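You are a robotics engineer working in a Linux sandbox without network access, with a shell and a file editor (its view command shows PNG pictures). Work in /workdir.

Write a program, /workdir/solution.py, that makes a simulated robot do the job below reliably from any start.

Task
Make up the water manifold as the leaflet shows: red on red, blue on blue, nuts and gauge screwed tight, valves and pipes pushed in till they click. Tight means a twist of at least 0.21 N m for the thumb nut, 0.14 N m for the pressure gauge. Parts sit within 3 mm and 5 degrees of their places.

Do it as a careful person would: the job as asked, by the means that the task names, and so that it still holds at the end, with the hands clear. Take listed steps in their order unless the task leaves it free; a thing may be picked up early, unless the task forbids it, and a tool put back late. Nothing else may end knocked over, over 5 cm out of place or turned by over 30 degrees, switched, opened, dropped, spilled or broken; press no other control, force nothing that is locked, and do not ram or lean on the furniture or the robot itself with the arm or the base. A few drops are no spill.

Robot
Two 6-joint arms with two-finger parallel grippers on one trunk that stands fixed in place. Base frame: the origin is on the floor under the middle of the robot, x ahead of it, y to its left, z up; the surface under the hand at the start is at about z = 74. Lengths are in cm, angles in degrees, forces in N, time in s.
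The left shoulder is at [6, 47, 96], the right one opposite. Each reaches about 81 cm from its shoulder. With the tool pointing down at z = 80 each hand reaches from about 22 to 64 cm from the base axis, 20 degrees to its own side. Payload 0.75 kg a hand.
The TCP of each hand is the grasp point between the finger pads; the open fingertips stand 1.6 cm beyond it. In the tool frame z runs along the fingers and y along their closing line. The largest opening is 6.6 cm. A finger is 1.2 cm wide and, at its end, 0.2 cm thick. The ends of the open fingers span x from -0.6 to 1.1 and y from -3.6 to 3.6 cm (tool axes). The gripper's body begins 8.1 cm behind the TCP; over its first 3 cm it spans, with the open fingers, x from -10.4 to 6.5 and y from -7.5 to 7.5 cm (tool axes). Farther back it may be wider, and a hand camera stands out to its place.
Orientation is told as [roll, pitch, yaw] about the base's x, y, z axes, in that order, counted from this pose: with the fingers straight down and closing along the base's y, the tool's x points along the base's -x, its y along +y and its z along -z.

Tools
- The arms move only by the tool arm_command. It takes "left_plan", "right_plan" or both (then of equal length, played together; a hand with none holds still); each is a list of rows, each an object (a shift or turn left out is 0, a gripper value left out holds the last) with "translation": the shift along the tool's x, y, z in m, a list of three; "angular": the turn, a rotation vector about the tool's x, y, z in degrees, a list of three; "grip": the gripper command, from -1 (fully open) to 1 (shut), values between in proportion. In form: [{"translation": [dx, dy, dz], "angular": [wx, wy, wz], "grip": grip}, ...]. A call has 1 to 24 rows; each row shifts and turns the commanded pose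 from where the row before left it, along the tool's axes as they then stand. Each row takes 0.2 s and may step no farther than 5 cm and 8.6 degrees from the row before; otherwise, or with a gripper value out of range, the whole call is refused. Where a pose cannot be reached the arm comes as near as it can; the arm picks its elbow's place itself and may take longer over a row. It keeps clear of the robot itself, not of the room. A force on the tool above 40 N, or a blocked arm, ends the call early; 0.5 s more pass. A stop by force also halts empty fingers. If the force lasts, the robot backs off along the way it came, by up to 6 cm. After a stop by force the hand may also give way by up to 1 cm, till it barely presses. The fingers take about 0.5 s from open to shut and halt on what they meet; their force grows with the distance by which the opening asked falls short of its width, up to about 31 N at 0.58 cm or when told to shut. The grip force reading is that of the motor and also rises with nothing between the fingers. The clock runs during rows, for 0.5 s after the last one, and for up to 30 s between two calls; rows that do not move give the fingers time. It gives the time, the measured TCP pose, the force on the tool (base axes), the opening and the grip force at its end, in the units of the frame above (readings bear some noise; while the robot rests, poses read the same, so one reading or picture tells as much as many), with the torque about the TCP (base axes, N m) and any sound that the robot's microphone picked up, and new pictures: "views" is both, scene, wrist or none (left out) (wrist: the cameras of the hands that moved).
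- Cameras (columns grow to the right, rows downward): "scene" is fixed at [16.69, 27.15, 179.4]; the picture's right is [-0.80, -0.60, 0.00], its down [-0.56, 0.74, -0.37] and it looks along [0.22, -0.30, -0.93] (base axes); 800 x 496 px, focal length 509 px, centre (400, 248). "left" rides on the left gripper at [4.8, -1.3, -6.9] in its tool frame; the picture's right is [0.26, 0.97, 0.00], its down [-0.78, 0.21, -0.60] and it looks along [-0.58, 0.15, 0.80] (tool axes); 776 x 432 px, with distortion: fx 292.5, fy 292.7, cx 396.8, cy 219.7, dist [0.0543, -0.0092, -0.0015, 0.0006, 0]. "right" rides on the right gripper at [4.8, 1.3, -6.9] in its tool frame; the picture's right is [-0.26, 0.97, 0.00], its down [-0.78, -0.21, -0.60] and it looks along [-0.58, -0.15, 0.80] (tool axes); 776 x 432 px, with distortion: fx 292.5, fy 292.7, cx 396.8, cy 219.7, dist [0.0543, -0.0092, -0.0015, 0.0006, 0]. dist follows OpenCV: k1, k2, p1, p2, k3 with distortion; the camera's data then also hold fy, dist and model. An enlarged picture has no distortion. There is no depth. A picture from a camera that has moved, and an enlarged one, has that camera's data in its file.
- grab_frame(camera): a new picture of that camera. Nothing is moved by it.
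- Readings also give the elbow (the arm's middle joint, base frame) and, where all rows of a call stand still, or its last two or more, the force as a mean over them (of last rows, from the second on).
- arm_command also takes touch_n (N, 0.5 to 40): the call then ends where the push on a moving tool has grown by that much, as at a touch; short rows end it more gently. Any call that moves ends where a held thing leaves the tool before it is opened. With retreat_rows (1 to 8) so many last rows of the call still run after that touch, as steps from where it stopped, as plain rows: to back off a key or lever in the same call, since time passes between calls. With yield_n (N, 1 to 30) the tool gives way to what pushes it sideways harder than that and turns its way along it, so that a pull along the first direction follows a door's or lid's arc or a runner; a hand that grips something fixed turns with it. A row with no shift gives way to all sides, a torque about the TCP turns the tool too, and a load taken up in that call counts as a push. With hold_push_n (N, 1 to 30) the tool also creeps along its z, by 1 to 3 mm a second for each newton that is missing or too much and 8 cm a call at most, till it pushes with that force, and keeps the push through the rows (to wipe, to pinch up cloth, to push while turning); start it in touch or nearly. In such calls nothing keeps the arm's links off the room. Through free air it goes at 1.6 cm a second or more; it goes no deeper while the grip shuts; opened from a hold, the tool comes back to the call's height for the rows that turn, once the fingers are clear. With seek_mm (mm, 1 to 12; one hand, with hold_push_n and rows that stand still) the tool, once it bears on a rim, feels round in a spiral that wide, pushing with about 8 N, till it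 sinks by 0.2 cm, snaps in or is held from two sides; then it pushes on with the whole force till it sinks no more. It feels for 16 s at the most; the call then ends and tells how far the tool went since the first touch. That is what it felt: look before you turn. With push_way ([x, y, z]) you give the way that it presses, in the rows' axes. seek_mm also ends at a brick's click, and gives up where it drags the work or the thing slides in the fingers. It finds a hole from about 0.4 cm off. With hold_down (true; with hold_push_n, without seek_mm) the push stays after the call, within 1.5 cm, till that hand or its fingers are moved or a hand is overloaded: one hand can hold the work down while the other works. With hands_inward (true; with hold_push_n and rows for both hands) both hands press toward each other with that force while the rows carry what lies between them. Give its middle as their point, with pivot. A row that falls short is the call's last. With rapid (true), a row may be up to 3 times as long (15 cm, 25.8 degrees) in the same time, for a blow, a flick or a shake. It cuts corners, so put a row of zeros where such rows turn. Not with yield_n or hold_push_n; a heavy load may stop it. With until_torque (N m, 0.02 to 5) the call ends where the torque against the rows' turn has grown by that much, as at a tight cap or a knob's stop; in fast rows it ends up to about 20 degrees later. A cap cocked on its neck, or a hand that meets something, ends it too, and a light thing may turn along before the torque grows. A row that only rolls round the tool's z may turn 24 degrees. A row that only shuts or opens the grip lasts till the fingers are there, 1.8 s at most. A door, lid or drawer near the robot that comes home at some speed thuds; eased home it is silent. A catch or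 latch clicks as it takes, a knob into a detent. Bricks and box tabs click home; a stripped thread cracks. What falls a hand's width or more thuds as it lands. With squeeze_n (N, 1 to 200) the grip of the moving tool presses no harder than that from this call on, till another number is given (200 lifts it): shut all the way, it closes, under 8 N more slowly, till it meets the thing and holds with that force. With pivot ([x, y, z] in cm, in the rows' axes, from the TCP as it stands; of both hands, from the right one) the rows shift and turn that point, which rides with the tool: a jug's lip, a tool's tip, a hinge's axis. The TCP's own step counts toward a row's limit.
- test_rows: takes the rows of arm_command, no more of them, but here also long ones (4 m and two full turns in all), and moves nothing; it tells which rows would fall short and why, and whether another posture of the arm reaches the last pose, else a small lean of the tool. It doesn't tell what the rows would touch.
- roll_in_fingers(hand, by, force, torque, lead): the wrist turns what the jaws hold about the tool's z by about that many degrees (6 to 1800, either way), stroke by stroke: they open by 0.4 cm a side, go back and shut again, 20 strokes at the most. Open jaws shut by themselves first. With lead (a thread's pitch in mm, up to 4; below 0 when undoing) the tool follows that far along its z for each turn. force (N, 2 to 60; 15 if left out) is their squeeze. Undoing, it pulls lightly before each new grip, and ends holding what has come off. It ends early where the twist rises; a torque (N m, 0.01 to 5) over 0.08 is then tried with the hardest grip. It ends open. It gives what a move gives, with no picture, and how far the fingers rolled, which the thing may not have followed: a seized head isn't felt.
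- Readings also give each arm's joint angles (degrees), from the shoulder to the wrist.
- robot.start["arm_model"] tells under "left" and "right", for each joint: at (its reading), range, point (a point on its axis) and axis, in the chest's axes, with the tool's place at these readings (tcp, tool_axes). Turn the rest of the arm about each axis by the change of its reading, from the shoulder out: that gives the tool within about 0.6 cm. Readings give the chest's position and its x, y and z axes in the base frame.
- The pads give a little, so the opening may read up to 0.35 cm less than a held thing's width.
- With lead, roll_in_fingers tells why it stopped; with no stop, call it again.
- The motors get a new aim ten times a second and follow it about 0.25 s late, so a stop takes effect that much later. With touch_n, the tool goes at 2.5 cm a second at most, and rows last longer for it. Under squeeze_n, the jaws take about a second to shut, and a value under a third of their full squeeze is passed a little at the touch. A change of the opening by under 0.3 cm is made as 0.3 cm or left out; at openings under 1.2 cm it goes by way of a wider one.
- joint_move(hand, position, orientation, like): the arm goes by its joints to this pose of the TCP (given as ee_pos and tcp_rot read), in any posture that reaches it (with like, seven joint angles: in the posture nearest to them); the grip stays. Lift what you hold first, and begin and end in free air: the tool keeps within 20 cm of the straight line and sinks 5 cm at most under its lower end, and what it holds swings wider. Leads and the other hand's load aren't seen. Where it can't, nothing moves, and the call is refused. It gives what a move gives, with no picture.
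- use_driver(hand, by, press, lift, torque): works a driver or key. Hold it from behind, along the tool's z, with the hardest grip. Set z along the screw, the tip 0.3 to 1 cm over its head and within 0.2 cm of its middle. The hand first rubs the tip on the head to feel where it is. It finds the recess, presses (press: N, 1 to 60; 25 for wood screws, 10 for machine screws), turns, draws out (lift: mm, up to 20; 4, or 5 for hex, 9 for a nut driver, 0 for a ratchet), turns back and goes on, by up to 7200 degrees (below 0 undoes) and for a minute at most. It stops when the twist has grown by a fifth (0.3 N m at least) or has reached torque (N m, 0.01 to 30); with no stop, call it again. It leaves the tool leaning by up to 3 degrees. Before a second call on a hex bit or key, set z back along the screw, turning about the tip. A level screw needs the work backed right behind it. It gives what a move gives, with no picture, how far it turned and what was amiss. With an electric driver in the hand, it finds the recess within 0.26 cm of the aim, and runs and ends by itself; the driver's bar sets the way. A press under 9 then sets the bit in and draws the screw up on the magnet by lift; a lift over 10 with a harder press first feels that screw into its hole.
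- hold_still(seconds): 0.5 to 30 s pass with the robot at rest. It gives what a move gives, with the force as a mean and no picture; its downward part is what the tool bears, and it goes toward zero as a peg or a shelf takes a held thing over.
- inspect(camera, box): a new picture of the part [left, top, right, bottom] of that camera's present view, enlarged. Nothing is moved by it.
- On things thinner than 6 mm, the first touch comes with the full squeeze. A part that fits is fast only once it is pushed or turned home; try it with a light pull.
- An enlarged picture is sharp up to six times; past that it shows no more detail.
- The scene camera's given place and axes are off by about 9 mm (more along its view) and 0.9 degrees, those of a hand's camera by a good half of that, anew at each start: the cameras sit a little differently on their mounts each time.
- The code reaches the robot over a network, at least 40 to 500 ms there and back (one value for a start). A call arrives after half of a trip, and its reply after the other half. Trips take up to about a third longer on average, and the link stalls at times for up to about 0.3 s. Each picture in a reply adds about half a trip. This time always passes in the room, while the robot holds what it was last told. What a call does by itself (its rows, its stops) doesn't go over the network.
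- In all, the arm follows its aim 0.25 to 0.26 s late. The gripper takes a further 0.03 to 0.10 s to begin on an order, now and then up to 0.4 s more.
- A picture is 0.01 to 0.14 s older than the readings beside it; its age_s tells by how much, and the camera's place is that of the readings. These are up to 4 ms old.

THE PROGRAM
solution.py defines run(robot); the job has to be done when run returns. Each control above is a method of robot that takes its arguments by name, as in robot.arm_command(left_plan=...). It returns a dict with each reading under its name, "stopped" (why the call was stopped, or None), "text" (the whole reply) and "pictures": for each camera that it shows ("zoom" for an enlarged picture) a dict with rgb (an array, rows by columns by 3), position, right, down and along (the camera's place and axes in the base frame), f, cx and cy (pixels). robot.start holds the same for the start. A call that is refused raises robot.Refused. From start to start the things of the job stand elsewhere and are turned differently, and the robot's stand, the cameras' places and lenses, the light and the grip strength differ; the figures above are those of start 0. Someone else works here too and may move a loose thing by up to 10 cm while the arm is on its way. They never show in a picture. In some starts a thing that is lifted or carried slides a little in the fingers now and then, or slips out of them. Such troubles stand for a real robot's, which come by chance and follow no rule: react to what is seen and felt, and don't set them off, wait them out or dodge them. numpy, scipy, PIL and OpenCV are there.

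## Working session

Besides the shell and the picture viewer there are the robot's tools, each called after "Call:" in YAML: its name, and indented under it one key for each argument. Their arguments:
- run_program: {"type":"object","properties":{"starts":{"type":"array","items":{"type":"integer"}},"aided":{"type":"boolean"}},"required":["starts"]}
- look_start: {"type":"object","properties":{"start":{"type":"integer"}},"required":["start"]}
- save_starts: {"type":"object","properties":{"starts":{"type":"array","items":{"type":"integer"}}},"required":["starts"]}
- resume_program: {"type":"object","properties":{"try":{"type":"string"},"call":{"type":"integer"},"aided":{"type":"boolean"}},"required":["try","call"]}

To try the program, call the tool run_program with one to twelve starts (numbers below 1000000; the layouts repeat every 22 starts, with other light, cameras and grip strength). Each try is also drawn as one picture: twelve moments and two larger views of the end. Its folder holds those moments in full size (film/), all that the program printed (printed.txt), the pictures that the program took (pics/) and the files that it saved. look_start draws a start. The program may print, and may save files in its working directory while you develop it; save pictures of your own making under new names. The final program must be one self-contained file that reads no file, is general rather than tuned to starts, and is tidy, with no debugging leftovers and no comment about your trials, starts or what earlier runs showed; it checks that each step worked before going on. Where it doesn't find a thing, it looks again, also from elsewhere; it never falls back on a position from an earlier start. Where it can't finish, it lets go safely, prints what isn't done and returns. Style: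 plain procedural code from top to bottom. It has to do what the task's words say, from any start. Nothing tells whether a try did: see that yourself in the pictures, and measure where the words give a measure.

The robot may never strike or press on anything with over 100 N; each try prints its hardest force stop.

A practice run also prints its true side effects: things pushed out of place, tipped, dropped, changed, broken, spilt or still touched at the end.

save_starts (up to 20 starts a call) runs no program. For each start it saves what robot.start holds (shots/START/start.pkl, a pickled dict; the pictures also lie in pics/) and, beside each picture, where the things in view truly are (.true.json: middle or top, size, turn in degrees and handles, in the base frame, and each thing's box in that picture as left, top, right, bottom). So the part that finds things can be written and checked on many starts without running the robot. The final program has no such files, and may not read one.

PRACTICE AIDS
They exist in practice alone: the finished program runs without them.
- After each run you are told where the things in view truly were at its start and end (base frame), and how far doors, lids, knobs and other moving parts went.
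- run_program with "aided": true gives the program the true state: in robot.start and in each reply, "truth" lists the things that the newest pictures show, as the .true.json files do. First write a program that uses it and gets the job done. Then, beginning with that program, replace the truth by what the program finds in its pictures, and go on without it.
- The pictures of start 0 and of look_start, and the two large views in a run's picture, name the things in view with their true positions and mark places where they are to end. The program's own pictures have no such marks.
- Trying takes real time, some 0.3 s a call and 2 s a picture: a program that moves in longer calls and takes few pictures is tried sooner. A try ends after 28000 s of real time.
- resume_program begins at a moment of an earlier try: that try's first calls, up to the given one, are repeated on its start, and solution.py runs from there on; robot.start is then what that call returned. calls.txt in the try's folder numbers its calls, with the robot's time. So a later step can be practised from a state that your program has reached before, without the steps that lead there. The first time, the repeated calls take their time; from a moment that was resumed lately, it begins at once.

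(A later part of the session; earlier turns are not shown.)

```bash
cd /workdir && cat src/i_plan.py src/m_main.py
```

```text
# ---------------------------------------------------------------- planning grasps and hand-overs

LEAST_REACH_LEFT, RISE, REGRASP_COST, NARROWING = 2.6, 4.0, 14.0, 0.7
LEANS = (-90, -75, -60, -50, -40, -30, -20, -10, 0, 10, 20, 30, 40, 50, 60, 75, 90)
FULL_TURN = range(0, 360, 15)
# For each kind: its width between the fingers, how much wider they open, and the axis about which it is round or long.
GRIP = {'valve': (2.45, 1.4, Z), 'pipe': (1.5, 1.7, Z), 'nut': (3.1, 1.4, Z), 'gauge': (4.8, 1.6, Z),
        'header': (2.4, 2.6, X), 'bar': (2.4, 1.4, Y), 'board': (3.04, 1.4, Z)}


def width_for(kind, holds):
    """A part's width between the fingers, for tool poses in its frame."""
    if kind != 'valve':
        return np.full(holds.shape[:-2], GRIP[kind][0])
    height = (holds @ np.r_[PAD, 1])[..., 2]
    return np.select([height < 2, (height < 6) & (np.abs(holds[..., 1, 1]) > 0.79)], [1.5, 3.62], GRIP[kind][0])


def opening_for(kind, holds):
    return width_for(kind, holds) + GRIP[kind][1]


def pinch(point, azimuth, lean, roll=0):
    """The tool's pose, in a part's frame, in which the pads meet at this point."""
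    return pose(point, turn(Z * azimuth) @ turn(X * roll) @ tool_rotation(0, lean)) @ pose(-PAD)


def closes_freely(shape, tool, width):
    """Whether nothing that sticks out of the part gets between the fingers."""
    x, y, z = apply(inverse(tool), shape.edges[:, :3]).T
    x0, x1, inner, _ = finger_section(z)
    between = (z < 1.85) & (x > x0 - 0.25) & (x < x1 + 0.25) & (np.abs(y) < OPEN / 2)
    return not (between & (np.abs(y) > width / 2 + inner + 0.15)).any()


def valve_ways():
    """A valve is held beside its handle or across it, and by one of its ends where it lies too near to something."""
    beside = [((0, 0, z), azimuth, lean, 0, (lean / 25) ** 2 + (z < 6) / 2)
              for z in (5.9, 6.8) for azimuth in FULL_TURN for lean in LEANS[1:-1] if abs(wrap(azimuth, 180)) > 40]
    beside = [way for way in beside if closes_freely(shape_of('valve', RED), pinch(*way[:4]), GRIP['valve'][0] + 0.1)]
    across = [(turn(Z * (side + off)) @ (-0.25 * np.sign(lean), (-0.6, 0.6)[side > 0], 4.7), side + off, lean, 0,
               (lean / 35) ** 2 + (off / 15) ** 2 + 1) for side in (0, 180) for off in range(-30, 31, 10) for lean in LEANS]
    ends = [(turn(Z * azimuth) @ (-0.25 * np.sign(lean), 0, z), azimuth, lean, 0, 25)
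            for z in (0.7, 7.3) for azimuth in FULL_TURN for lean in (-90, 90)]
    return beside + across + ends


@cache
def grasps_of(kind, colour):
    """The ways to hold a part: tool poses in its frame with their costs, and the turns that leave the part the same."""
    spins = [np.eye(4)]
    if kind == 'header':
        ways = [((0.3, 0, 2.5), azimuth, lean, roll, (lean / 30) ** 2 + (roll / 25) ** 2)
                for azimuth in (0, 180) for lean in LEANS[3:-3] for roll in range(-30, 31, 10)]
        ways += [((PORT_X[1], 0, 5.0), azimuth, lean, 0, 50) for azimuth in (90, 270) for lean in LEANS[2:-2]]
    elif kind == 'bar':
        spins.append(flat_pose(0, 0, 0, 180))
        ways = [((0, y, 1.15 + abs(roll) / 40), 90, lean, roll, (lean / 30) ** 2 + abs(y) / 2 + (roll / 4) ** 2)
                for y in (-3, 0, 3) for lean in LEANS[3:-3] for roll in (-14, -7, 0, 7, 14)]
    elif kind == 'board':
        ways = [((x, y, BOARD_HEIGHT + 1.2), azimuth, lean, 0, (lean / 15) ** 2) for x in (-STUD_X, STUD_X)
                for y in (-ROW_Y, ROW_Y) for azimuth in (90, 270) for lean in LEANS[4:-4]]
    elif kind == 'valve':
        ways = valve_ways()
    else:
        spins = [flat_pose(0, 0, 0, azimuth) for azimuth in FULL_TURN]
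        heights = {'pipe': (6.0, 7.4), 'nut': (1.35,), 'gauge': (3.2,)}[kind]
        ways = [((0, 0, z), 0, lean, 0, (lean / 25) ** 2 + (z > 7)) for z in heights for lean in LEANS]
        ways = [way for way in ways if closes_freely(shape_of(kind, colour), pinch(*way[:4]), GRIP[kind][0] + 0.1)]
    return Record(tools=np.array([pinch(*way[:4]) for way in ways]), costs=np.array([way[4] for way in ways]),
                  spins=np.array(spins))


def posture_costs(arm, tools):
    """How awkward each of these tool poses is for the arm; infinite where it can't get there."""
    joints, left = true_joints(arm, tools)
    joints = joints - arm.errors[OFFSETS]
    inside = np.minimum(joints - JOINT_LOW, JOINT_HIGH - joints).min(-1)
    cost = (np.maximum(6.5 - left, 0) / 1.6) ** 2 + (np.maximum(25 - joints[..., 4], 0) / 8) ** 2
    cost += (np.maximum(25 - inside, 0) / 15) ** 2 + (np.maximum(left - 25, 0) / 6) ** 2
    beside = stand_clearance(arm, tools)
    cost += np.maximum(4.5 - beside, 0) ** 2
    return np.where((inside > 6) & (joints[..., 4] > 10) & (left > LEAST_REACH_LEFT) & (beside > 1.5), cost, np.inf), joints


def reach_costs(arm, tools):
    """The cost of coming down to each of these tool poses from above; it is higher where something went wrong before."""
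    (low, low_joints), (high, high_joints) = posture_costs(arm, tools), posture_costs(arm, pose(Z * RISE) @ tools)
    camera_rise = tools[..., 2, :3] @ arm.mount[:3, 2]
    cost = (low + high) / 2 + (np.maximum(camera_rise + 0.6, 0) / 0.3) ** 2
    for failed in arm.failures:
        cost += 8 * ((norm((tools - failed)[..., :3, 3], axis=-1) < 2.5) & (norm((tools - failed)[..., :3, :3], axis=(-2, -1)) < 0.45))
    return np.where(np.abs(high_joints - low_joints).max(-1) < 45, cost, np.inf)


@cache
def room_of_part(kind, colour, up):
    """A room with nothing but the part, afloat, with this direction of its own upward; and the part's pose in it."""
    at = pose(Z * (TABLE + 16), Rotation.align_vectors([Z], [up])[0].as_matrix())
    return make_room([make_thing(kind, colour, at)]), at


def own_clearance(part, at, holds):
    """The gap between a part at this pose and the open hand, at each of these tool poses in its frame."""
    room, afloat = room_of_part(part.kind, part.colour, tuple(at[2, :3].round(1)))
    return hand_clearance(room, afloat @ holds, opening_for(part.kind, holds))


def grasp_costs(room, arm, part, at, tools):
    """The cost of taking or leaving the part, at this pose, with each of the tool poses given in its frame.

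    A grasp that is only clear with the fingers less open and a little higher costs much more.
    """
    costs = reach_costs(arm, at @ tools)
    reached = np.isfinite(costs)
    if room is not None and reached.any():
        holds = tools[reached]
        openings, own_gaps = opening_for(part.kind, holds), 3 * own_clearance(part, at, holds)
        gaps = np.minimum(arm_clearance(room, arm, at @ holds, openings), own_gaps)
        extra, tight = np.where(gaps > 0.1, 1 / np.maximum(gaps, 0.2) ** 2, np.inf), (gaps <= 0.1) & (own_gaps > 0.1)
        if tight.any():
            extra[tight] = np.where(arm_clearance(room, arm, shifted(at, Z * 0.3) @ holds[tight], openings[tight] - NARROWING) > 0.1, 45, np.inf)
        costs[reached] += extra
    return costs


def make_place(base, at, depth=0.0, cost=0.0, seat=None):
    """A place for a part: on what, where on that, and how deep it has to be lowered into it."""
    return Record(base=base, at=at, depth=depth, cost=cost, seat=seat)


def pose_of(place):
    return place.base.pose @ place.at


def can_screw(holds):
    return holds[..., 2, 2] < -0.99


def place_costs(room, arm, part, place, holds):
    """The costs of the holds (tool poses in the part's frame) at a place, for each spin of the part."""
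    costs = grasp_costs(room, arm, part, pose_of(place), grasps_of(part.kind, part.colour).spins[:, None] @ holds)
    if place.seat and part.kind in TIGHT:
        costs[:, ~can_screw(holds)] += np.inf if place.seat.part else REGRASP_COST
    return costs


def free_holes(job, part):
    """The empty holes in the trays that can keep this part upright."""
    taken, places = np.array([thing.pose[:3, 3] for thing in without(standing(job), [part])]), []
    for tray in of_kind(job, 'tray') * (part.kind in SUNK):
        for kind, slot, hole in tray_slots(tray.colour):
            fits = hole and (kind != 'gauge' or part.kind == 'gauge')
            if fits and norm(taken - apply(tray.pose, slot[:3, 3]), axis=1).min() > 1.5:
                depth = SUNK[part.kind] + 1.2 * (part.kind == 'gauge' != kind)
                places += [make_place(tray, flat_pose(*slot[:2, 3], TRAY_HEIGHT - depth, yaw), depth, (kind != part.kind) / 2)
                           for yaw in range(0, 360, 45 if part.kind == 'valve' else 360)]
    return places


def flat_rests(job, room, part):
    """Clear flat spots on the trays and on the table between them where the part can lie as it lay.

    A header is set upright, and a lying part that has to be stood up gets its top turned toward a shoulder.
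    """
    (left, right), places, random = of_kind(job, 'tray'), [], np.random.default_rng(job.doubt)
    most = 80 + 20 * job.doubt
    skin, stands_up = skin_of(part.kind, part.colour), part.kind in SUNK and is_lying(part)
    attitude = np.eye(3) if part.kind == 'header' else part.attitude
    if part.kind == 'valve' and stands_up:
        attitude = rolled_down(pose(rotation=turn(Y * np.copysign(90, -attitude[2, 0]))))[:3, :3]
    for attempt in range(40 * most):
        ends = [apply(tray.pose, (random.uniform(-14, 14), 0, 0)) for tray in (left, right)]
        spot = ends[0] + random.uniform() * (ends[1] - ends[0])
        toward = azimuth_of(job.arms[attempt % 2].shoulder - spot) - azimuth_of(attitude[:, 2])
        at = pose(spot, turn(Z * (random.normal(toward, 30) if stands_up else random.uniform(0, 360))) @ attitude)
        points = apply(at, skin)
        tops = top_at(room, points)
        lift = Z * (tops.max() - points[:, 2].min())
        if np.ptp(tops) < 0.1 and clearance(room, points + lift + Z * 0.3) > 1.2:
            base = base_under(job, spot)
            places.append(make_place(base, inverse(base.pose) @ shifted(at, lift), cost=1 + 20 * (part.kind in SUNK and not stands_up)))
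            if len(places) == most:
                break
    return places


def covers(thing, point):
    local = apply(inverse(thing.pose), point)[:2]
    return bool((local > thing.shape.low[:2]).all() and (local < thing.shape.high[:2]).all())


def base_under(job, point):
    return next((thing for thing in standing(job) if thing.kind in ('tray', 'board') and covers(thing, point)), job.things[0])


def is_lying(part):
    return part.attitude[2, 2] < 0.7


def plan_route(job, part, goals, with_rests):
    """The cheapest way to bring a part to one of the goals, by way of rests where one grasp won't do.

    Gives the first arm and grasp, and all places with the cost that is left once the part is there.
    """
    room, grasps = room_without(job, part), grasps_of(part.kind, part.colour)
    rests = free_holes(job, part) + flat_rests(job, room, part) if with_rests else []
    places, doubt = goals + rests, job.doubt * job.random.random((2, len(grasps.costs)))
    costs = np.array([[place_costs(room, arm, part, place, grasps.tools).min(0) for place in places] for arm in job.arms])
    fees = np.array([place.cost + REGRASP_COST * (index >= len(goals)) for index, place in enumerate(places)])
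    left = np.where(np.arange(len(places)) < len(goals), fees, np.inf)
    for _ in range(4):
        onward = (costs + left[:, None]).min(1) + grasps.costs + doubt
        left[len(goals):] = ((costs + onward[:, None]).min((0, 2)) + fees)[len(goals):]
    picks = np.array([grasp_costs(room, arm, part, part.pose, grasps.spins[:, None] @ grasps.tools) for arm in job.arms])
    totals = picks + onward[:, None]
    arm, spin, grasp = np.unravel_index(totals.argmin(), totals.shape)
    return Record(part=part, cost=totals.min(), arm=job.arms[arm], spin=grasps.spins[spin], hold=grasps.tools[grasp],
                  places=places, left=left, room=room)


def best_route(job, parts, goals):
    """The cheapest route of any of these parts."""
    routes = [plan_route(job, part, goals, False) for part in parts]
    if min(route.cost for route in routes) > 1.3 * REGRASP_COST:
        routes = [plan_route(job, part, goals, True) for part in parts]
    route = min(routes, key=lambda route: route.cost)
    if not np.isfinite(route.cost):
        raise Setback(f'no way to carry the {name_of(route.part)} was found')
    return route


def best_place(arm, route):
    """Where to bring the part as it truly sits in the hand, or nearly so, and with which spin; None if nowhere."""
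    holds = np.array([inverse(arm.hold), route.hold])
    doubts = [0, 8 if max(np.divide(gap(*holds), (0.8, 20))) < 1 else np.inf]
    totals = np.array([(place_costs(route.room, arm, arm.held, place, holds) + doubts).min(1) + left
                       for place, left in zip(route.places, route.left)])
    if not np.isfinite(totals).any():
        return None
    place, spin = np.unravel_index(totals.argmin(), totals.shape)
    return route.places[place], grasps_of(arm.held.kind, arm.held.colour).spins[spin]


def make_seats():
    """The parts' places on the board in the leaflet's order, each with the seat under it and how deep it goes in."""
    def seat(kind, colour, x, y, z, depth, under=None):
        return Record(kind=kind, colour=colour, at=flat_pose(x, y, BOARD_HEIGHT + z), depth=depth, under=under,
                      part=None, fast=False, done=False)

    headers = {colour: seat('header', colour, 0, side * ROW_Y, 0, 0.94) for colour, side in SIDE.items()}
    clamped = STUD_TOP - BOARD_HEIGHT - BLOCK_HEIGHT
    bars = [seat('bar', None, x, 0, BLOCK_HEIGHT, clamped) for x in (-STUD_X, STUD_X)]
    nuts = [seat('nut', None, x, 0, BLOCK_HEIGHT + 1.2, clamped - 1.2) for x in (-STUD_X, STUD_X)]
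    gauge = seat('gauge', None, GAUGE_X, ROW_Y, GAUGE_PORT_TOP - 0.8, 0.8, headers[BLUE])
    valves = [seat('valve', colour, x, side * ROW_Y, PORT_TOP - SUNK['valve'], SUNK['valve'], headers[colour])
              for colour, side in SIDE.items() for x in PORT_X]
    pipes = [seat('pipe', valve.colour, *valve.at[:2, 3], PORT_TOP + VALVE_TOP - SUNK['valve'] - 2.3, 2.3, valve) for valve in valves]
    return [*headers.values(), *bars, *nuts, gauge, *valves, *pipes]


def place_of(job, seat):
    """A seat as a place on the part under it, or on the board."""
    if seat.under:
        return make_place(seat.under.part, inverse(seat.under.at) @ seat.at, seat.depth, seat=seat)
    return make_place(of_kind(job, 'board')[0], seat.at, seat.depth, seat=seat)


def open_seats(job):
    """The unfinished seats of the leaflet's current step."""
    unfinished = [seat for seat in job.seats if not seat.done]
    return [seat for seat in unfinished if seat.kind == unfinished[0].kind]


def parts_for(job, seat):
    """The parts that could go in a seat."""
    return [part for part in standing(job) if (part.kind, part.colour) == (seat.kind, seat.colour) and part.seat is None]


def part_for(job, seat):
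    """The part that suits a seat best when the like seats get theirs too."""
    seats, parts = [other for other in open_seats(job) if other.colour == seat.colour and not other.part], parts_for(job, seat)
    costs = [[min(plan_route(job, part, [place_of(job, other)], False).cost, 2 * REGRASP_COST)
              + (norm((part.pose - pose_of(place_of(job, other)))[:3, 3]) / 20) ** 2 for part in parts] for other in seats]
    return [parts[column] for row, column in zip(*linear_sum_assignment(costs)) if seats[row] is seat]


# ---------------------------------------------------------------- the job

MOST_SETBACKS_IN_A_ROW, MOST_SETBACKS = 9, 40


def open_and_rise(job, arm):
    """Takes the load off the hand, opens it a little and lifts it clear."""
    follow(job, arm, [arm.joints], free=False)
    set_opening(job, arm, min(arm.width + 1.4, OPEN) if arm.width > 1 else 0)
    glide(job, arm, raised(arm, tool_pose(arm), 4), step=0.8)


def put_aside(job, arm):
    """Puts the held part in a free hole, down on clear ground, or else back where it was taken."""
    part = arm.held
    glide(job, arm, raised(arm, tool_pose(arm), 3), step=0.8)
    set_opening(job, arm, 0, squeeze_n=200)
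    still_held(arm)
    room = make_room(standing(job))
    places = free_holes(job, part) * (job.doubt < 4) + flat_rests(job, room, part)
    choice = best_place(arm, Record(room=room, hold=inverse(arm.hold), places=places, left=[place.cost for place in places]))
    place, spin = choice or (arm.origin, np.eye(4))
    if place.depth and job.doubt < 6:
        put(job, arm, place, spin)
        return
    travel(job, arm, raised(arm, tool_over(arm, place, spin, place.depth), 1 + SAG_MARGIN))
    settle(job, arm, tool_over(arm, place, spin, place.depth + 0.8), 0.15)
    lower(job, arm, place, spin, -0.5)
    let_go(job, arm, place)


def clear_hands(job):
    """Empties both hands safely and parks them out of the scene camera's way."""
    for arm in job.arms:
        if arm.held and arm.held.base is None and job.doubt < 10:
            put_aside(job, arm)
        if gap(tool_pose(arm), parking_pose(arm))[0] > 6:
            if arm.held and arm.held.base is None:
                lose(arm.held)
            arm.held = None
            open_and_rise(job, arm)
            park(job, arm)


def start_job(robot):
    job = Record(robot=robot, arms=[make_arm(robot.start, name) for name in ('left', 'right')], things=make_things(),
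                 seats=make_seats(), random=np.random.default_rng(0), doubt=0, camera=None, heard='', board_placed=False)
    for arm in job.arms:
        arm.command = parking_pose(arm)
        angles = Rotation.from_matrix(arm.command[:3, :3] @ TOOL_DOWN).as_euler('xyz', True)
        take_readings(job, robot.joint_move(hand=arm.name, position=arm.command[:3, 3].tolist(), orientation=angles.tolist()))
    return job


def next_seat(job):
    """The seat to work on: one that is begun, else the one farthest from the arms, or another if that goes badly."""
    def nearness(seat):
        return not seat.part, -min(norm(pose_of(place_of(job, seat))[:3, 3] - arm.shoulder) for arm in job.arms)

    seats = sorted(open_seats(job), key=nearness)
    return seats[job.doubt // 6 % len(seats)]


def work(job):
    """Looks at the whole table, then goes on with the leaflet's steps till all are done or one goes wrong."""
    clear_hands(job)
    survey(job)
    say('survey; lost', [name_of(thing) for thing in job.things if thing.lost])  #dbg
    if of_kind(job, 'board')[0].lost:
        raise Setback('the board is not seen')
    for arm in job.arms:
        if not arm.has_bearings:
            get_bearings(job, arm)
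    for kind in {seat.kind for seat in open_seats(job)} if job.board_placed else RESTS:
        if any(thing.lost for thing in of_kind(job, kind)):
            search_with_hands(job, kind)
    if not job.board_placed:
        save_state(job)  #dbg
        place_board(job)
        return
    while open_seats(job):
        save_state(job)  #dbg
        seat = next_seat(job)
        fill(job, seat)
        job.doubt *= not seat.done


def run(robot):
    job = start_job(robot)
    for _ in range(MOST_SETBACKS):
        try:
            finished = not open_seats(job)
            work(job)
            if finished and not open_seats(job):
                break
        except Exception as setback:
            say('SETBACK', setback if isinstance(setback, Setback) else 'CRASH ' + repr(setback) + __import__('traceback').format_exc())  #dbg
            print(f'Trying again: {setback}')
            for arm in job.arms:
                arm.failures, arm.target = arm.failures[-12:] + [arm.target] * (arm.target is not None), None
            job.doubt += 2
            if job.doubt >= 2 * MOST_SETBACKS_IN_A_ROW:
                break
    try:
        job.doubt = 6
        clear_hands(job)
    except Exception as setback:
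        print(f'The hands could not be cleared: {setback}')
    missing = [name_of(seat) for seat in job.seats if not seat.done]
    print('Not done: ' + ', '.join(missing) if missing else 'The manifold is made up.')
```

```bash
cd /workdir && cat src/j_skills.py
```

```text
# ---------------------------------------------------------------- taking and putting parts

LOAD, STROKE, SAG_MARGIN, TWIST_MARGIN = {'header': 1.0}, 150, 1.5, 0.13
LEAD_IN = {'nut': 0.57, 'gauge': 0.27}  # how far a part sinks before its thread begins
FINGERTIP, FIRM_SLACK = np.array([0.33, 0, 1.6]), np.array([0.08, 0.08, 0.2, 0.6, 0.6, 0])


def look_at(job, arm, thing, slack=None, member=None):
    """Looks at a thing, and more widely if it isn't found well at once. Gives the view.

    The board under a seated part is looked for too, and so is a member of the thing's group.
    """
    outer = [(root_of(thing), slack_of(root_of(thing)))] * bool(thing.seat)
    focus = outer + [(thing, slack_of(thing) if slack is None else np.array(slack))]
    focus += [(member, 0.35 * slack_of(member))] if member else []
    for widening, enough in ((1, 0.62), (3, SEEN)):
        view = look(job, arm, [(other, widening * spread) for other, spread in focus])
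        if view.shares[len(outer)] > enough:
            return view
    if thing.kind not in BASES and not (thing.seat and (thing.seat.fast or thing.seat.done)):
        lose(thing)
    raise Setback(f'the {name_of(thing)} is not where it was')


def hover_height(job, arm, tool, least, opening):
    """How far above a tool pose the hand and its load are safe even if they arrive a little off."""
    rises = np.arange(least, 16, 0.5)
    gaps = load_clearance(make_room(standing(job)), arm, np.array([shifted(tool, Z * (rise - 1.2)) for rise in rises]), opening)
    return rises[np.argmax(np.r_[gaps[:-1] > 1.3, True])]


def approach(job, route):
    """Brings the open hand over a part and looks where that truly lies; tells whether the grasp still serves."""
    arm, part, hold = route.arm, route.part, route.hold
    planned = part.pose = part.pose @ route.spin
    for other in without(job.arms, [arm]):
        park(job, other)
    arm.target, opening = planned @ hold, opening_for(part.kind, hold)
    opening -= NARROWING * (arm_clearance(route.room, arm, arm.target[None], opening)[0] <= 0.1)
    top = apply(planned, skin_of(part.kind, part.colour))[:, 2].max()
    rise = hover_height(job, arm, arm.target, np.clip(top + 0.7 - apply(arm.target, FINGERTIP)[2], 2, 7), opening)
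    travel(job, arm, raised(arm, arm.target, rise + SAG_MARGIN))
    set_opening(job, arm, opening)
    for _ in range(4):
        look_at(job, arm, part)
        if gap(part.pose, planned)[0] > 1.5:
            return False
        above = raised(arm, part.pose @ hold, rise)
        far = miss_of(arm, above) > 0.8
        settle(job, arm, above, 0.15)
        if not far:
            break
    return np.isfinite(grasp_costs(room_without(job, part), arm, part, part.pose, hold[None])[0])


def grip(job, route):
    """Lowers the open fingers round a part, guided by the hand camera, and shuts them."""
    arm, part, hold = route.arm, route.part, route.hold
    deeper = Z * -0.35 * (part.kind == 'valve' and is_lying(part))
    if (tool_pose(arm) - part.pose @ hold)[2, 3] > RISE + 1.5:
        settle(job, arm, shifted(part.pose @ hold, Z * RISE), 0.2)
    glide(job, arm, shifted(part.pose @ hold, Z * 0.3), step=0.8)
    look_at(job, arm, part)
    settle(job, arm, shifted(part.pose @ hold, deeper), 0.12)
    if miss_of(arm, part.pose @ hold) > 0.45:
        raise Setback(f'the fingers did not get round the {name_of(part)}')
    set_opening(job, arm, 0, squeeze_n=200)
    debug('gripped', arm.width, base_twist(part.pose @ hold, tool_pose(arm)))  #dbg
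    if abs(arm.width + 0.05 - width_for(part.kind, hold)) > 0.4:
        raise Setback(f'the fingers missed the {name_of(part)}')
    arm.hold = inverse(tool_pose(arm)) @ part.pose
    arm.hold[1, 3] -= apply(arm.hold @ hold, PAD)[1]


def reach_for(job, parts, goals):
    """Plans how to bring one of the parts to one of the goals, and grips that part. Gives the route."""
    for _ in range(4):
        route = best_route(job, parts, goals)
        say('route', name_of(route.part), route.arm.name, route.cost, route.part.pose[:3, 3], 'lean', angle_between((route.part.pose @ route.spin @ route.hold)[:3, 2], -Z))  #dbg
        if approach(job, route):
            grip(job, route)
            route.arm.held = route.part
            return route
    raise Setback(f'the hand did not get over the {name_of(parts[0])}')


def check_load(job, arm, view):
    still_held(arm)
    if see_held(job, arm, view) < SEEN and see_held(job, arm, view, 4.0) < SEEN:
        raise Setback(f'the {name_of(arm.held)} is not seen in the hand')


def lift(job, arm):
    """Lifts the gripped part out of its place and looks how it sits in the hand."""
    part = arm.held
    above = shifted(tool_pose(arm), Z * (part.depth + 1.8))
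    arm.origin = make_place(part.base, inverse(part.base.pose) @ part.pose, part.depth)
    lift_off(part)
    arm.lag_covariance = arm.lag_covariance + lag_doubt(LOAD.get(part.kind, 0.3))
    glide(job, arm, above, step=0.8)
    settle(job, arm, above, 0.4)
    check_load(job, arm, look(job, arm))


def tool_over(arm, place, spin, rise):
    return shifted(pose_of(place) @ spin, Z * rise) @ inverse(arm.hold)


def height_over(arm, place):
    return (arm.held.pose[:3, 3] - pose_of(place)[:3, 3])[2]


def look_at_place(job, arm, place):
    view = look_at(job, arm, root_of(place.base), member=place.base.base and place.base) if place.depth else look(job, arm)
    check_load(job, arm, view)


def aim(job, arm, place, spin, rise, tolerance):
    """Brings the held part to this height over its place by looking and correcting."""
    for _ in range(4):
        look_at_place(job, arm, place)
        goal = tool_over(arm, place, spin, rise)
        miss = miss_of(arm, goal)
        debug('aim', miss)  #dbg
        settle(job, arm, goal, tolerance)
        if miss < 3 * tolerance:
            break


def lower(job, arm, place, spin, rise):
    """Lowers the held part gently; gives how much too high it stays."""
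    glide(job, arm, tool_over(arm, place, spin, rise), step=0.4, free=False)
    debug('lower to', rise, 'at', height_over(arm, place), base_twist(tool_over(arm, place, spin, rise), tool_pose(arm)), joint_lag(arm) - arm.bias)  #dbg
    return height_over(arm, place) - rise


def wiggle(job, arm, place, spin, rise):
    """Presses the held part lightly on its place and feels round in a small spiral; gives how much too high it stays."""
    goal, sway = tool_over(arm, place, spin, rise), 9 * (arm.held.kind == 'bar')
    offsets = [turn(Z * 60 * row) @ X * radius for row, radius in enumerate(np.linspace(0.15, 0.4, 18))] + [0 * X]
    path = [about(pose(pose_of(place)[:3, 3]), np.r_[offset, Z * sway * offset[0]]) @ goal for offset in offsets]
    follow(job, arm, [joints_to_read(arm, tool) for tool in path], free=False)
    debug('wiggle to', rise, 'at', height_over(arm, place), base_twist(goal, tool_pose(arm)), joint_lag(arm) - arm.bias)  #dbg
    return height_over(arm, place) - rise


def start_thread(job, arm, place):
    """Turns the held part a little, in any hold, so that its thread can catch."""
    glide(job, arm, about(pose(pose_of(place)[:3, 3]), (0, 0, -0.3, 0, 0, -12)) @ tool_pose(arm), step=0.8, free=False)


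def withstands_pull(job, arm):
    before = tool_pose(arm)
    glide(job, arm, shifted(before, Z * 0.9), step=0.4, free=False)
    debug('pull rose', (tool_pose(arm) - before)[2, 3])  #dbg
    caught = (tool_pose(arm) - before)[2, 3] < 0.4
    if caught:
        glide(job, arm, before, free=False)
    return caught


def goes_in(job, arm, place, spin):
    """Lowers the held part into its place and feels round where it meets the rim; tells whether it went in."""
    lead_in = LEAD_IN.get(arm.held.kind) if place.seat else None
    for move in (lower, wiggle):
        if move(job, arm, place, spin, place.depth - 0.8) < 0.45 and not lead_in:
            return True
        if lead_in:
            look_at_place(job, arm, place)
            debug('sunk', place.depth - height_over(arm, place))  #dbg
            if height_over(arm, place) < place.depth - lead_in / 2:
                return True
    if lead_in:
        start_thread(job, arm, place)
    return bool(lead_in) and withstands_pull(job, arm)


def viewing_pose(arm, point):
    """A tool pose from which the hand camera looks down on a point."""
    way = (point - arm.shoulder) * (1, 1, 0)
    spot = arm.shoulder + unit(way) * np.clip(norm(way) - 14, 25, 50)
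    return pose(spot, tool_rotation(azimuth_of(way)))


def get_bearings(job, arm):
    """Learns the errors of an arm's readings from its own fingertips and from views of its tray and the board."""
    for width in (3.0, OPEN):
        set_opening(job, arm, width)
        calibrate_camera(job, arm)
    for thing in (min(of_kind(job, 'tray'), key=lambda tray: norm(centre_of(tray) - arm.shoulder)), of_kind(job, 'board')[0]):
        travel(job, arm, viewing_pose(arm, centre_of(thing)))
        if look(job, arm).share < SEEN:
            raise Setback(f'the {arm.name} hand camera does not see the {name_of(thing)}')
    park(job, arm)
    arm.has_bearings = True


def enter(job, arm, place, spin):
    """Starts the held part in its place; where it lands on the rim it is tried again, then a little to each side."""
    arm.target = tool_over(arm, place, spin, 0)
    travel(job, arm, raised(arm, arm.target, hover_height(job, arm, arm.target, place.depth + 1.5, arm.width) + SAG_MARGIN))
    aim(job, arm, place, spin, place.depth + 1.5, 0.2)
    for attempt in range(6):
        aside = make_place(place.base, shifted(place.at, turn(Z * 90 * attempt) @ X * 0.17 * (attempt > 1)), place.depth, seat=place.seat)
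        aim(job, arm, aside, spin, place.depth + 0.4, 0.1)
        if place.depth == 0 or goes_in(job, arm, aside, spin):
            return
        glide(job, arm, tool_over(arm, place, spin, place.depth + 0.6), step=0.5)
    raise Setback(f'the {name_of(arm.held)} did not go in')


def set_down(job, arm, place, spin):
    """Lowers the held part all the way into a place that it has entered, easing it where it sticks."""
    if place.seat and arm.held.kind == 'bar':
        aim(job, arm, place, spin, 1.3, 0.15)
    for _ in range(3):
        if place.depth == 0 or arm.held.kind in SUNK:
            lower(job, arm, place, spin, -0.5)
            return
        if any(move(job, arm, place, spin, -0.5) < 0.85 for move in (lower, wiggle)):
            return
        aim(job, arm, place, spin, 1.3, 0.1)


def let_go(job, arm, place):
    part = arm.held
    set_opening(job, arm, opening_for(part.kind, inverse(arm.hold)))
    come_to_rest(part, place)
    arm.held = None
    arm.lag_covariance = arm.lag_covariance + lag_doubt(LOAD.get(part.kind, 0.3))


def press(job, arm, goal, force):
    """Commands the joints beyond a tool pose by as much as gives this downward force there."""
    joints = joints_to_read(arm, goal)
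    beyond = -force * np.degrees(jacobian(arm.shoulder, joints)[2]) / 100 / STIFFNESS
    aim_now = arm.joints + joint_lag(arm) - arm.bias
    return follow(job, arm, np.linspace(aim_now, joints + beyond, 4)[1:], free=False)


def push_home(job, arm, goal):
    """Pushes down at a tool pose, harder and harder till there is a click."""
    for force in (3, 9, 15, 21, 27, 32):
        reply = press(job, arm, goal, force)
        debug('press', force, base_twist(goal, tool_pose(arm)), joint_lag(arm) - arm.bias, reply[arm.name + '_force'], arm.width)  #dbg
        clicked = 'snap' in job.heard or 'click' in job.heard
        if clicked or reply['short']:
            break
    press(job, arm, tool_pose(arm), 0)
    return clicked


def push_on_top(job, arm, part):
    """Pushes a part home with the shut fingertips on its top, where the pads have slid along it."""
    def tips_over(rise):
        return pose(part.pose[:3, 3] + Z * (part.shape.high[2] + rise), rotation) @ pose(-FINGERTIP)

    rotation = tool_pose(arm)[:3, :3]
    glide(job, arm, shifted(tool_pose(arm), Z * (tips_over(2.0) - tool_pose(arm))[2, 3]), step=0.8)
    set_opening(job, arm, 0)
    for rise in (2.0, 0.8):
        settle(job, arm, tips_over(rise), 0.12)
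        look_at(job, arm, part, FIRM_SLACK)
    settle(job, arm, tips_over(0.6), 0.1)
    glide(job, arm, tips_over(-1.0 * (part.kind == 'valve')), step=0.4, free=False)
    return push_home(job, arm, shifted(tips_over(0), Z * (tool_pose(arm) - tips_over(0))[2, 3]))


def swivel(job, arm, place):
    """Turns the held valve in its socket till its handle points as the leaflet shows."""
    for _ in range(4):
        look_at_place(job, arm, place)
        error = yaw_of(inverse(pose_of(place)) @ arm.held.pose)
        debug('swivel', error, height_over(arm, place))  #dbg
        if abs(error) < 1.3:
            return
        glide(job, arm, about(pose_of(place), (0, 0, 0, 0, 0, -error)) @ tool_pose(arm), free=False)


def twirl(job, arm, angle, step, **options):
    """Rolls the upright hand about the middle of its fingertips, in 24 rows at most.

    That point lies off the tool's axis, which the waist and the wrist make up for since they have little friction.
    """
    slope, commands = jacobian(arm.shoulder, arm.joints)[:2, [0, 4]], []
    for roll in np.linspace(0, angle, int(abs(angle) / step) + 2)[1:25]:
        joints = arm.joints + arm.bias
        joints[[0, 4]] += np.linalg.solve(slope, (arm.read[:3, :3] @ (FINGERTIP - turn(Z * roll) @ FINGERTIP))[:2])
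        joints[5] += roll
        commands.append(forward(arm.shoulder, joints)[0])
    return send(job, arm, commands, rapid=step > 8.4, **options)


def centre_on(job, arm, part, place):
    """Looks how far a part is screwed in and sets the open hand upright on its axis; gives what is left to go."""
    look_at(job, arm, part, (0.04, 0.04, 0.25, 0.3, 0.3, 0))
    left, rotation = (part.pose - pose_of(place))[2, 3], tool_rotation(yaw_of(tool_pose(arm) @ pose(rotation=TOOL_DOWN)))
    tips = part.pose[:3, 3] + Z * {'nut': 0.62, 'gauge': 2.35}[part.kind]
    debug('centring, left', left, base_twist(pose(tips, rotation) @ pose(-FINGERTIP), tool_pose(arm)))  #dbg
    settle(job, arm, pose(tips, rotation) @ pose(-FINGERTIP), 0.16)
    return left


def twist_in(arm, reply):
    return -np.dot(reply[arm.name + '_ft_torque'], arm.read[:3, 2])


def tighten(job, arm, wanted):
    """Twists the gripped part on, a little harder each time; tells whether it withstood the wanted twist twice."""
    angle, twists = 2.5, []
    while len(twists) < 7 and sum(twist > wanted for twist in twists) < 2:
        twists.append(twist_in(arm, twirl(job, arm, angle, 5)))
        angle += 0.5 * (twists[-1] < wanted + 0.04)
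        debug('twist', twists[-1], arm.joints[5], joint_lag(arm)[5] - arm.bias[5], arm.width)  #dbg
    return sum(twist > wanted for twist in twists) == 2


def screw_down(job, arm, place):
    """Turns the held part down its thread stroke by stroke, slowly near the end; tells whether it got tight."""
    part, tight = arm.held, False
    let_go(job, arm, place)
    part.pose = shifted(pose_of(place), Z * (part.pose - pose_of(place))[2, 3])
    for stroke in range(18):
        twirl(job, arm, -STROKE - arm.joints[5], 24)
        left, seated = centre_on(job, arm, part, place), False
        set_opening(job, arm, 0, squeeze_n=200)
        while arm.joints[5] < STROKE - 20 and not seated:
            reply = twirl(job, arm, STROKE - arm.joints[5], 8.3 if left > 0.35 else 4.2, until_torque=0.18)
            seated = reply['short'] or twist_in(arm, reply) > 0.25
            debug('stroke', stroke, seated, arm.joints[5], (tool_pose(arm) @ pose(FINGERTIP) - part.pose)[:3, 3], arm.width, reply[arm.name + '_ft_torque'])  #dbg
        tight = seated and tighten(job, arm, TIGHT[part.kind] + TWIST_MARGIN) and left < 0.45
        set_opening(job, arm, sum(GRIP[part.kind][:2]))
        if tight:
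            break
        part.pose = shifted(part.pose, Z * -0.08)
    return tight


def make_fast(job, arm, place, spin):
    """Screws or pushes the held part home in its seat, and lets go."""
    part, seat = arm.held, place.seat
    if part.kind in TIGHT:
        seat.fast = screw_down(job, arm, place)
        return
    seat.fast = seat.fast or push_home(job, arm, tool_over(arm, place, spin, 0))
    if part.kind == 'valve':
        swivel(job, arm, place)
    let_go(job, arm, place)
    seat.fast = seat.fast or push_on_top(job, arm, part)


def finish(job, arm, place, spin):
    """Brings home a held part that has entered its place, lets go and looks how it sits."""
    part, seat = arm.held, place.seat
    only_started = seat and part.kind in TIGHT and not can_screw(inverse(arm.hold))
    fastened = seat and part.kind in (*TIGHT, *SUNK) and not only_started
    if fastened:
        come_to_rest(part, place)
        make_fast(job, arm, place, spin)
    elif only_started:
        start_thread(job, arm, place)
        let_go(job, arm, place)
    else:
        set_down(job, arm, place, spin)
        let_go(job, arm, place)
    glide(job, arm, shifted(tool_pose(arm), Z * 3), step=0.8)
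    if not seat or only_started:
        part.pose = shifted(pose_of(place) @ spin, Z * (part.pose - pose_of(place))[2, 3] * bool(seat))
        look_at(job, arm, part)
        say('rested', name_of(part), pose_twist(inverse(pose_of(place) @ spin) @ part.pose))  #dbg
        return
    part.pose = pose_of(place) @ spin
    look_at(job, arm, part, np.r_[FIRM_SLACK[:5], slack_of(part)[5]])
    error = np.abs(pose_twist(inverse(pose_of(place) @ spin) @ part.pose))
    say('put', name_of(part), seat.fast, pose_twist(inverse(pose_of(place) @ spin) @ part.pose))  #dbg
    if (fastened and not seat.fast) or error[:3].max() > 0.4 or error[3:].max() > 3.5:
        raise Setback(f'the {name_of(part)} is not home')
    part.pose[2, 3], seat.done = pose_of(place)[2, 3], True


def put(job, arm, place, spin):
    job.heard = ''
    enter(job, arm, place, spin)
    save_state(job)  #dbg
    finish(job, arm, place, spin)


def carry(job, parts, goals):
    """Brings one of the parts to one of the goals, by way of rests where one grasp won't do."""
    for _ in range(5):
        route = reach_for(job, parts, goals)
        lift(job, route.arm)
        choice = best_place(route.arm, route)
        if not choice:
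            raise Setback(f'the {name_of(route.part)} sits badly in the hand')
        put(job, route.arm, *choice)
        if any(choice[0] is goal for goal in goals):
            return
        parts = [route.part]
    raise Setback(f'the {name_of(parts[0])} did not get to its place')


def fill(job, seat):
    """Fills a seat, or finishes the part that is already in it."""
    place = place_of(job, seat)
    if seat.part and seat.kind in (*TIGHT, *SUNK):
        arm = reach_for(job, [seat.part], [place]).arm
        job.heard, spins = '', grasps_of(seat.kind, seat.colour).spins
        finish(job, arm, place, min(spins, key=lambda spin: gap(pose_of(place) @ spin, seat.part.pose)[1]))
        return
    if not (seat.part or parts_for(job, seat)):
        raise Setback(f'no {name_of(seat)} is found')
    carry(job, [seat.part] if seat.part else (job.doubt < 4 and part_for(job, seat)) or parts_for(job, seat), [place])
```

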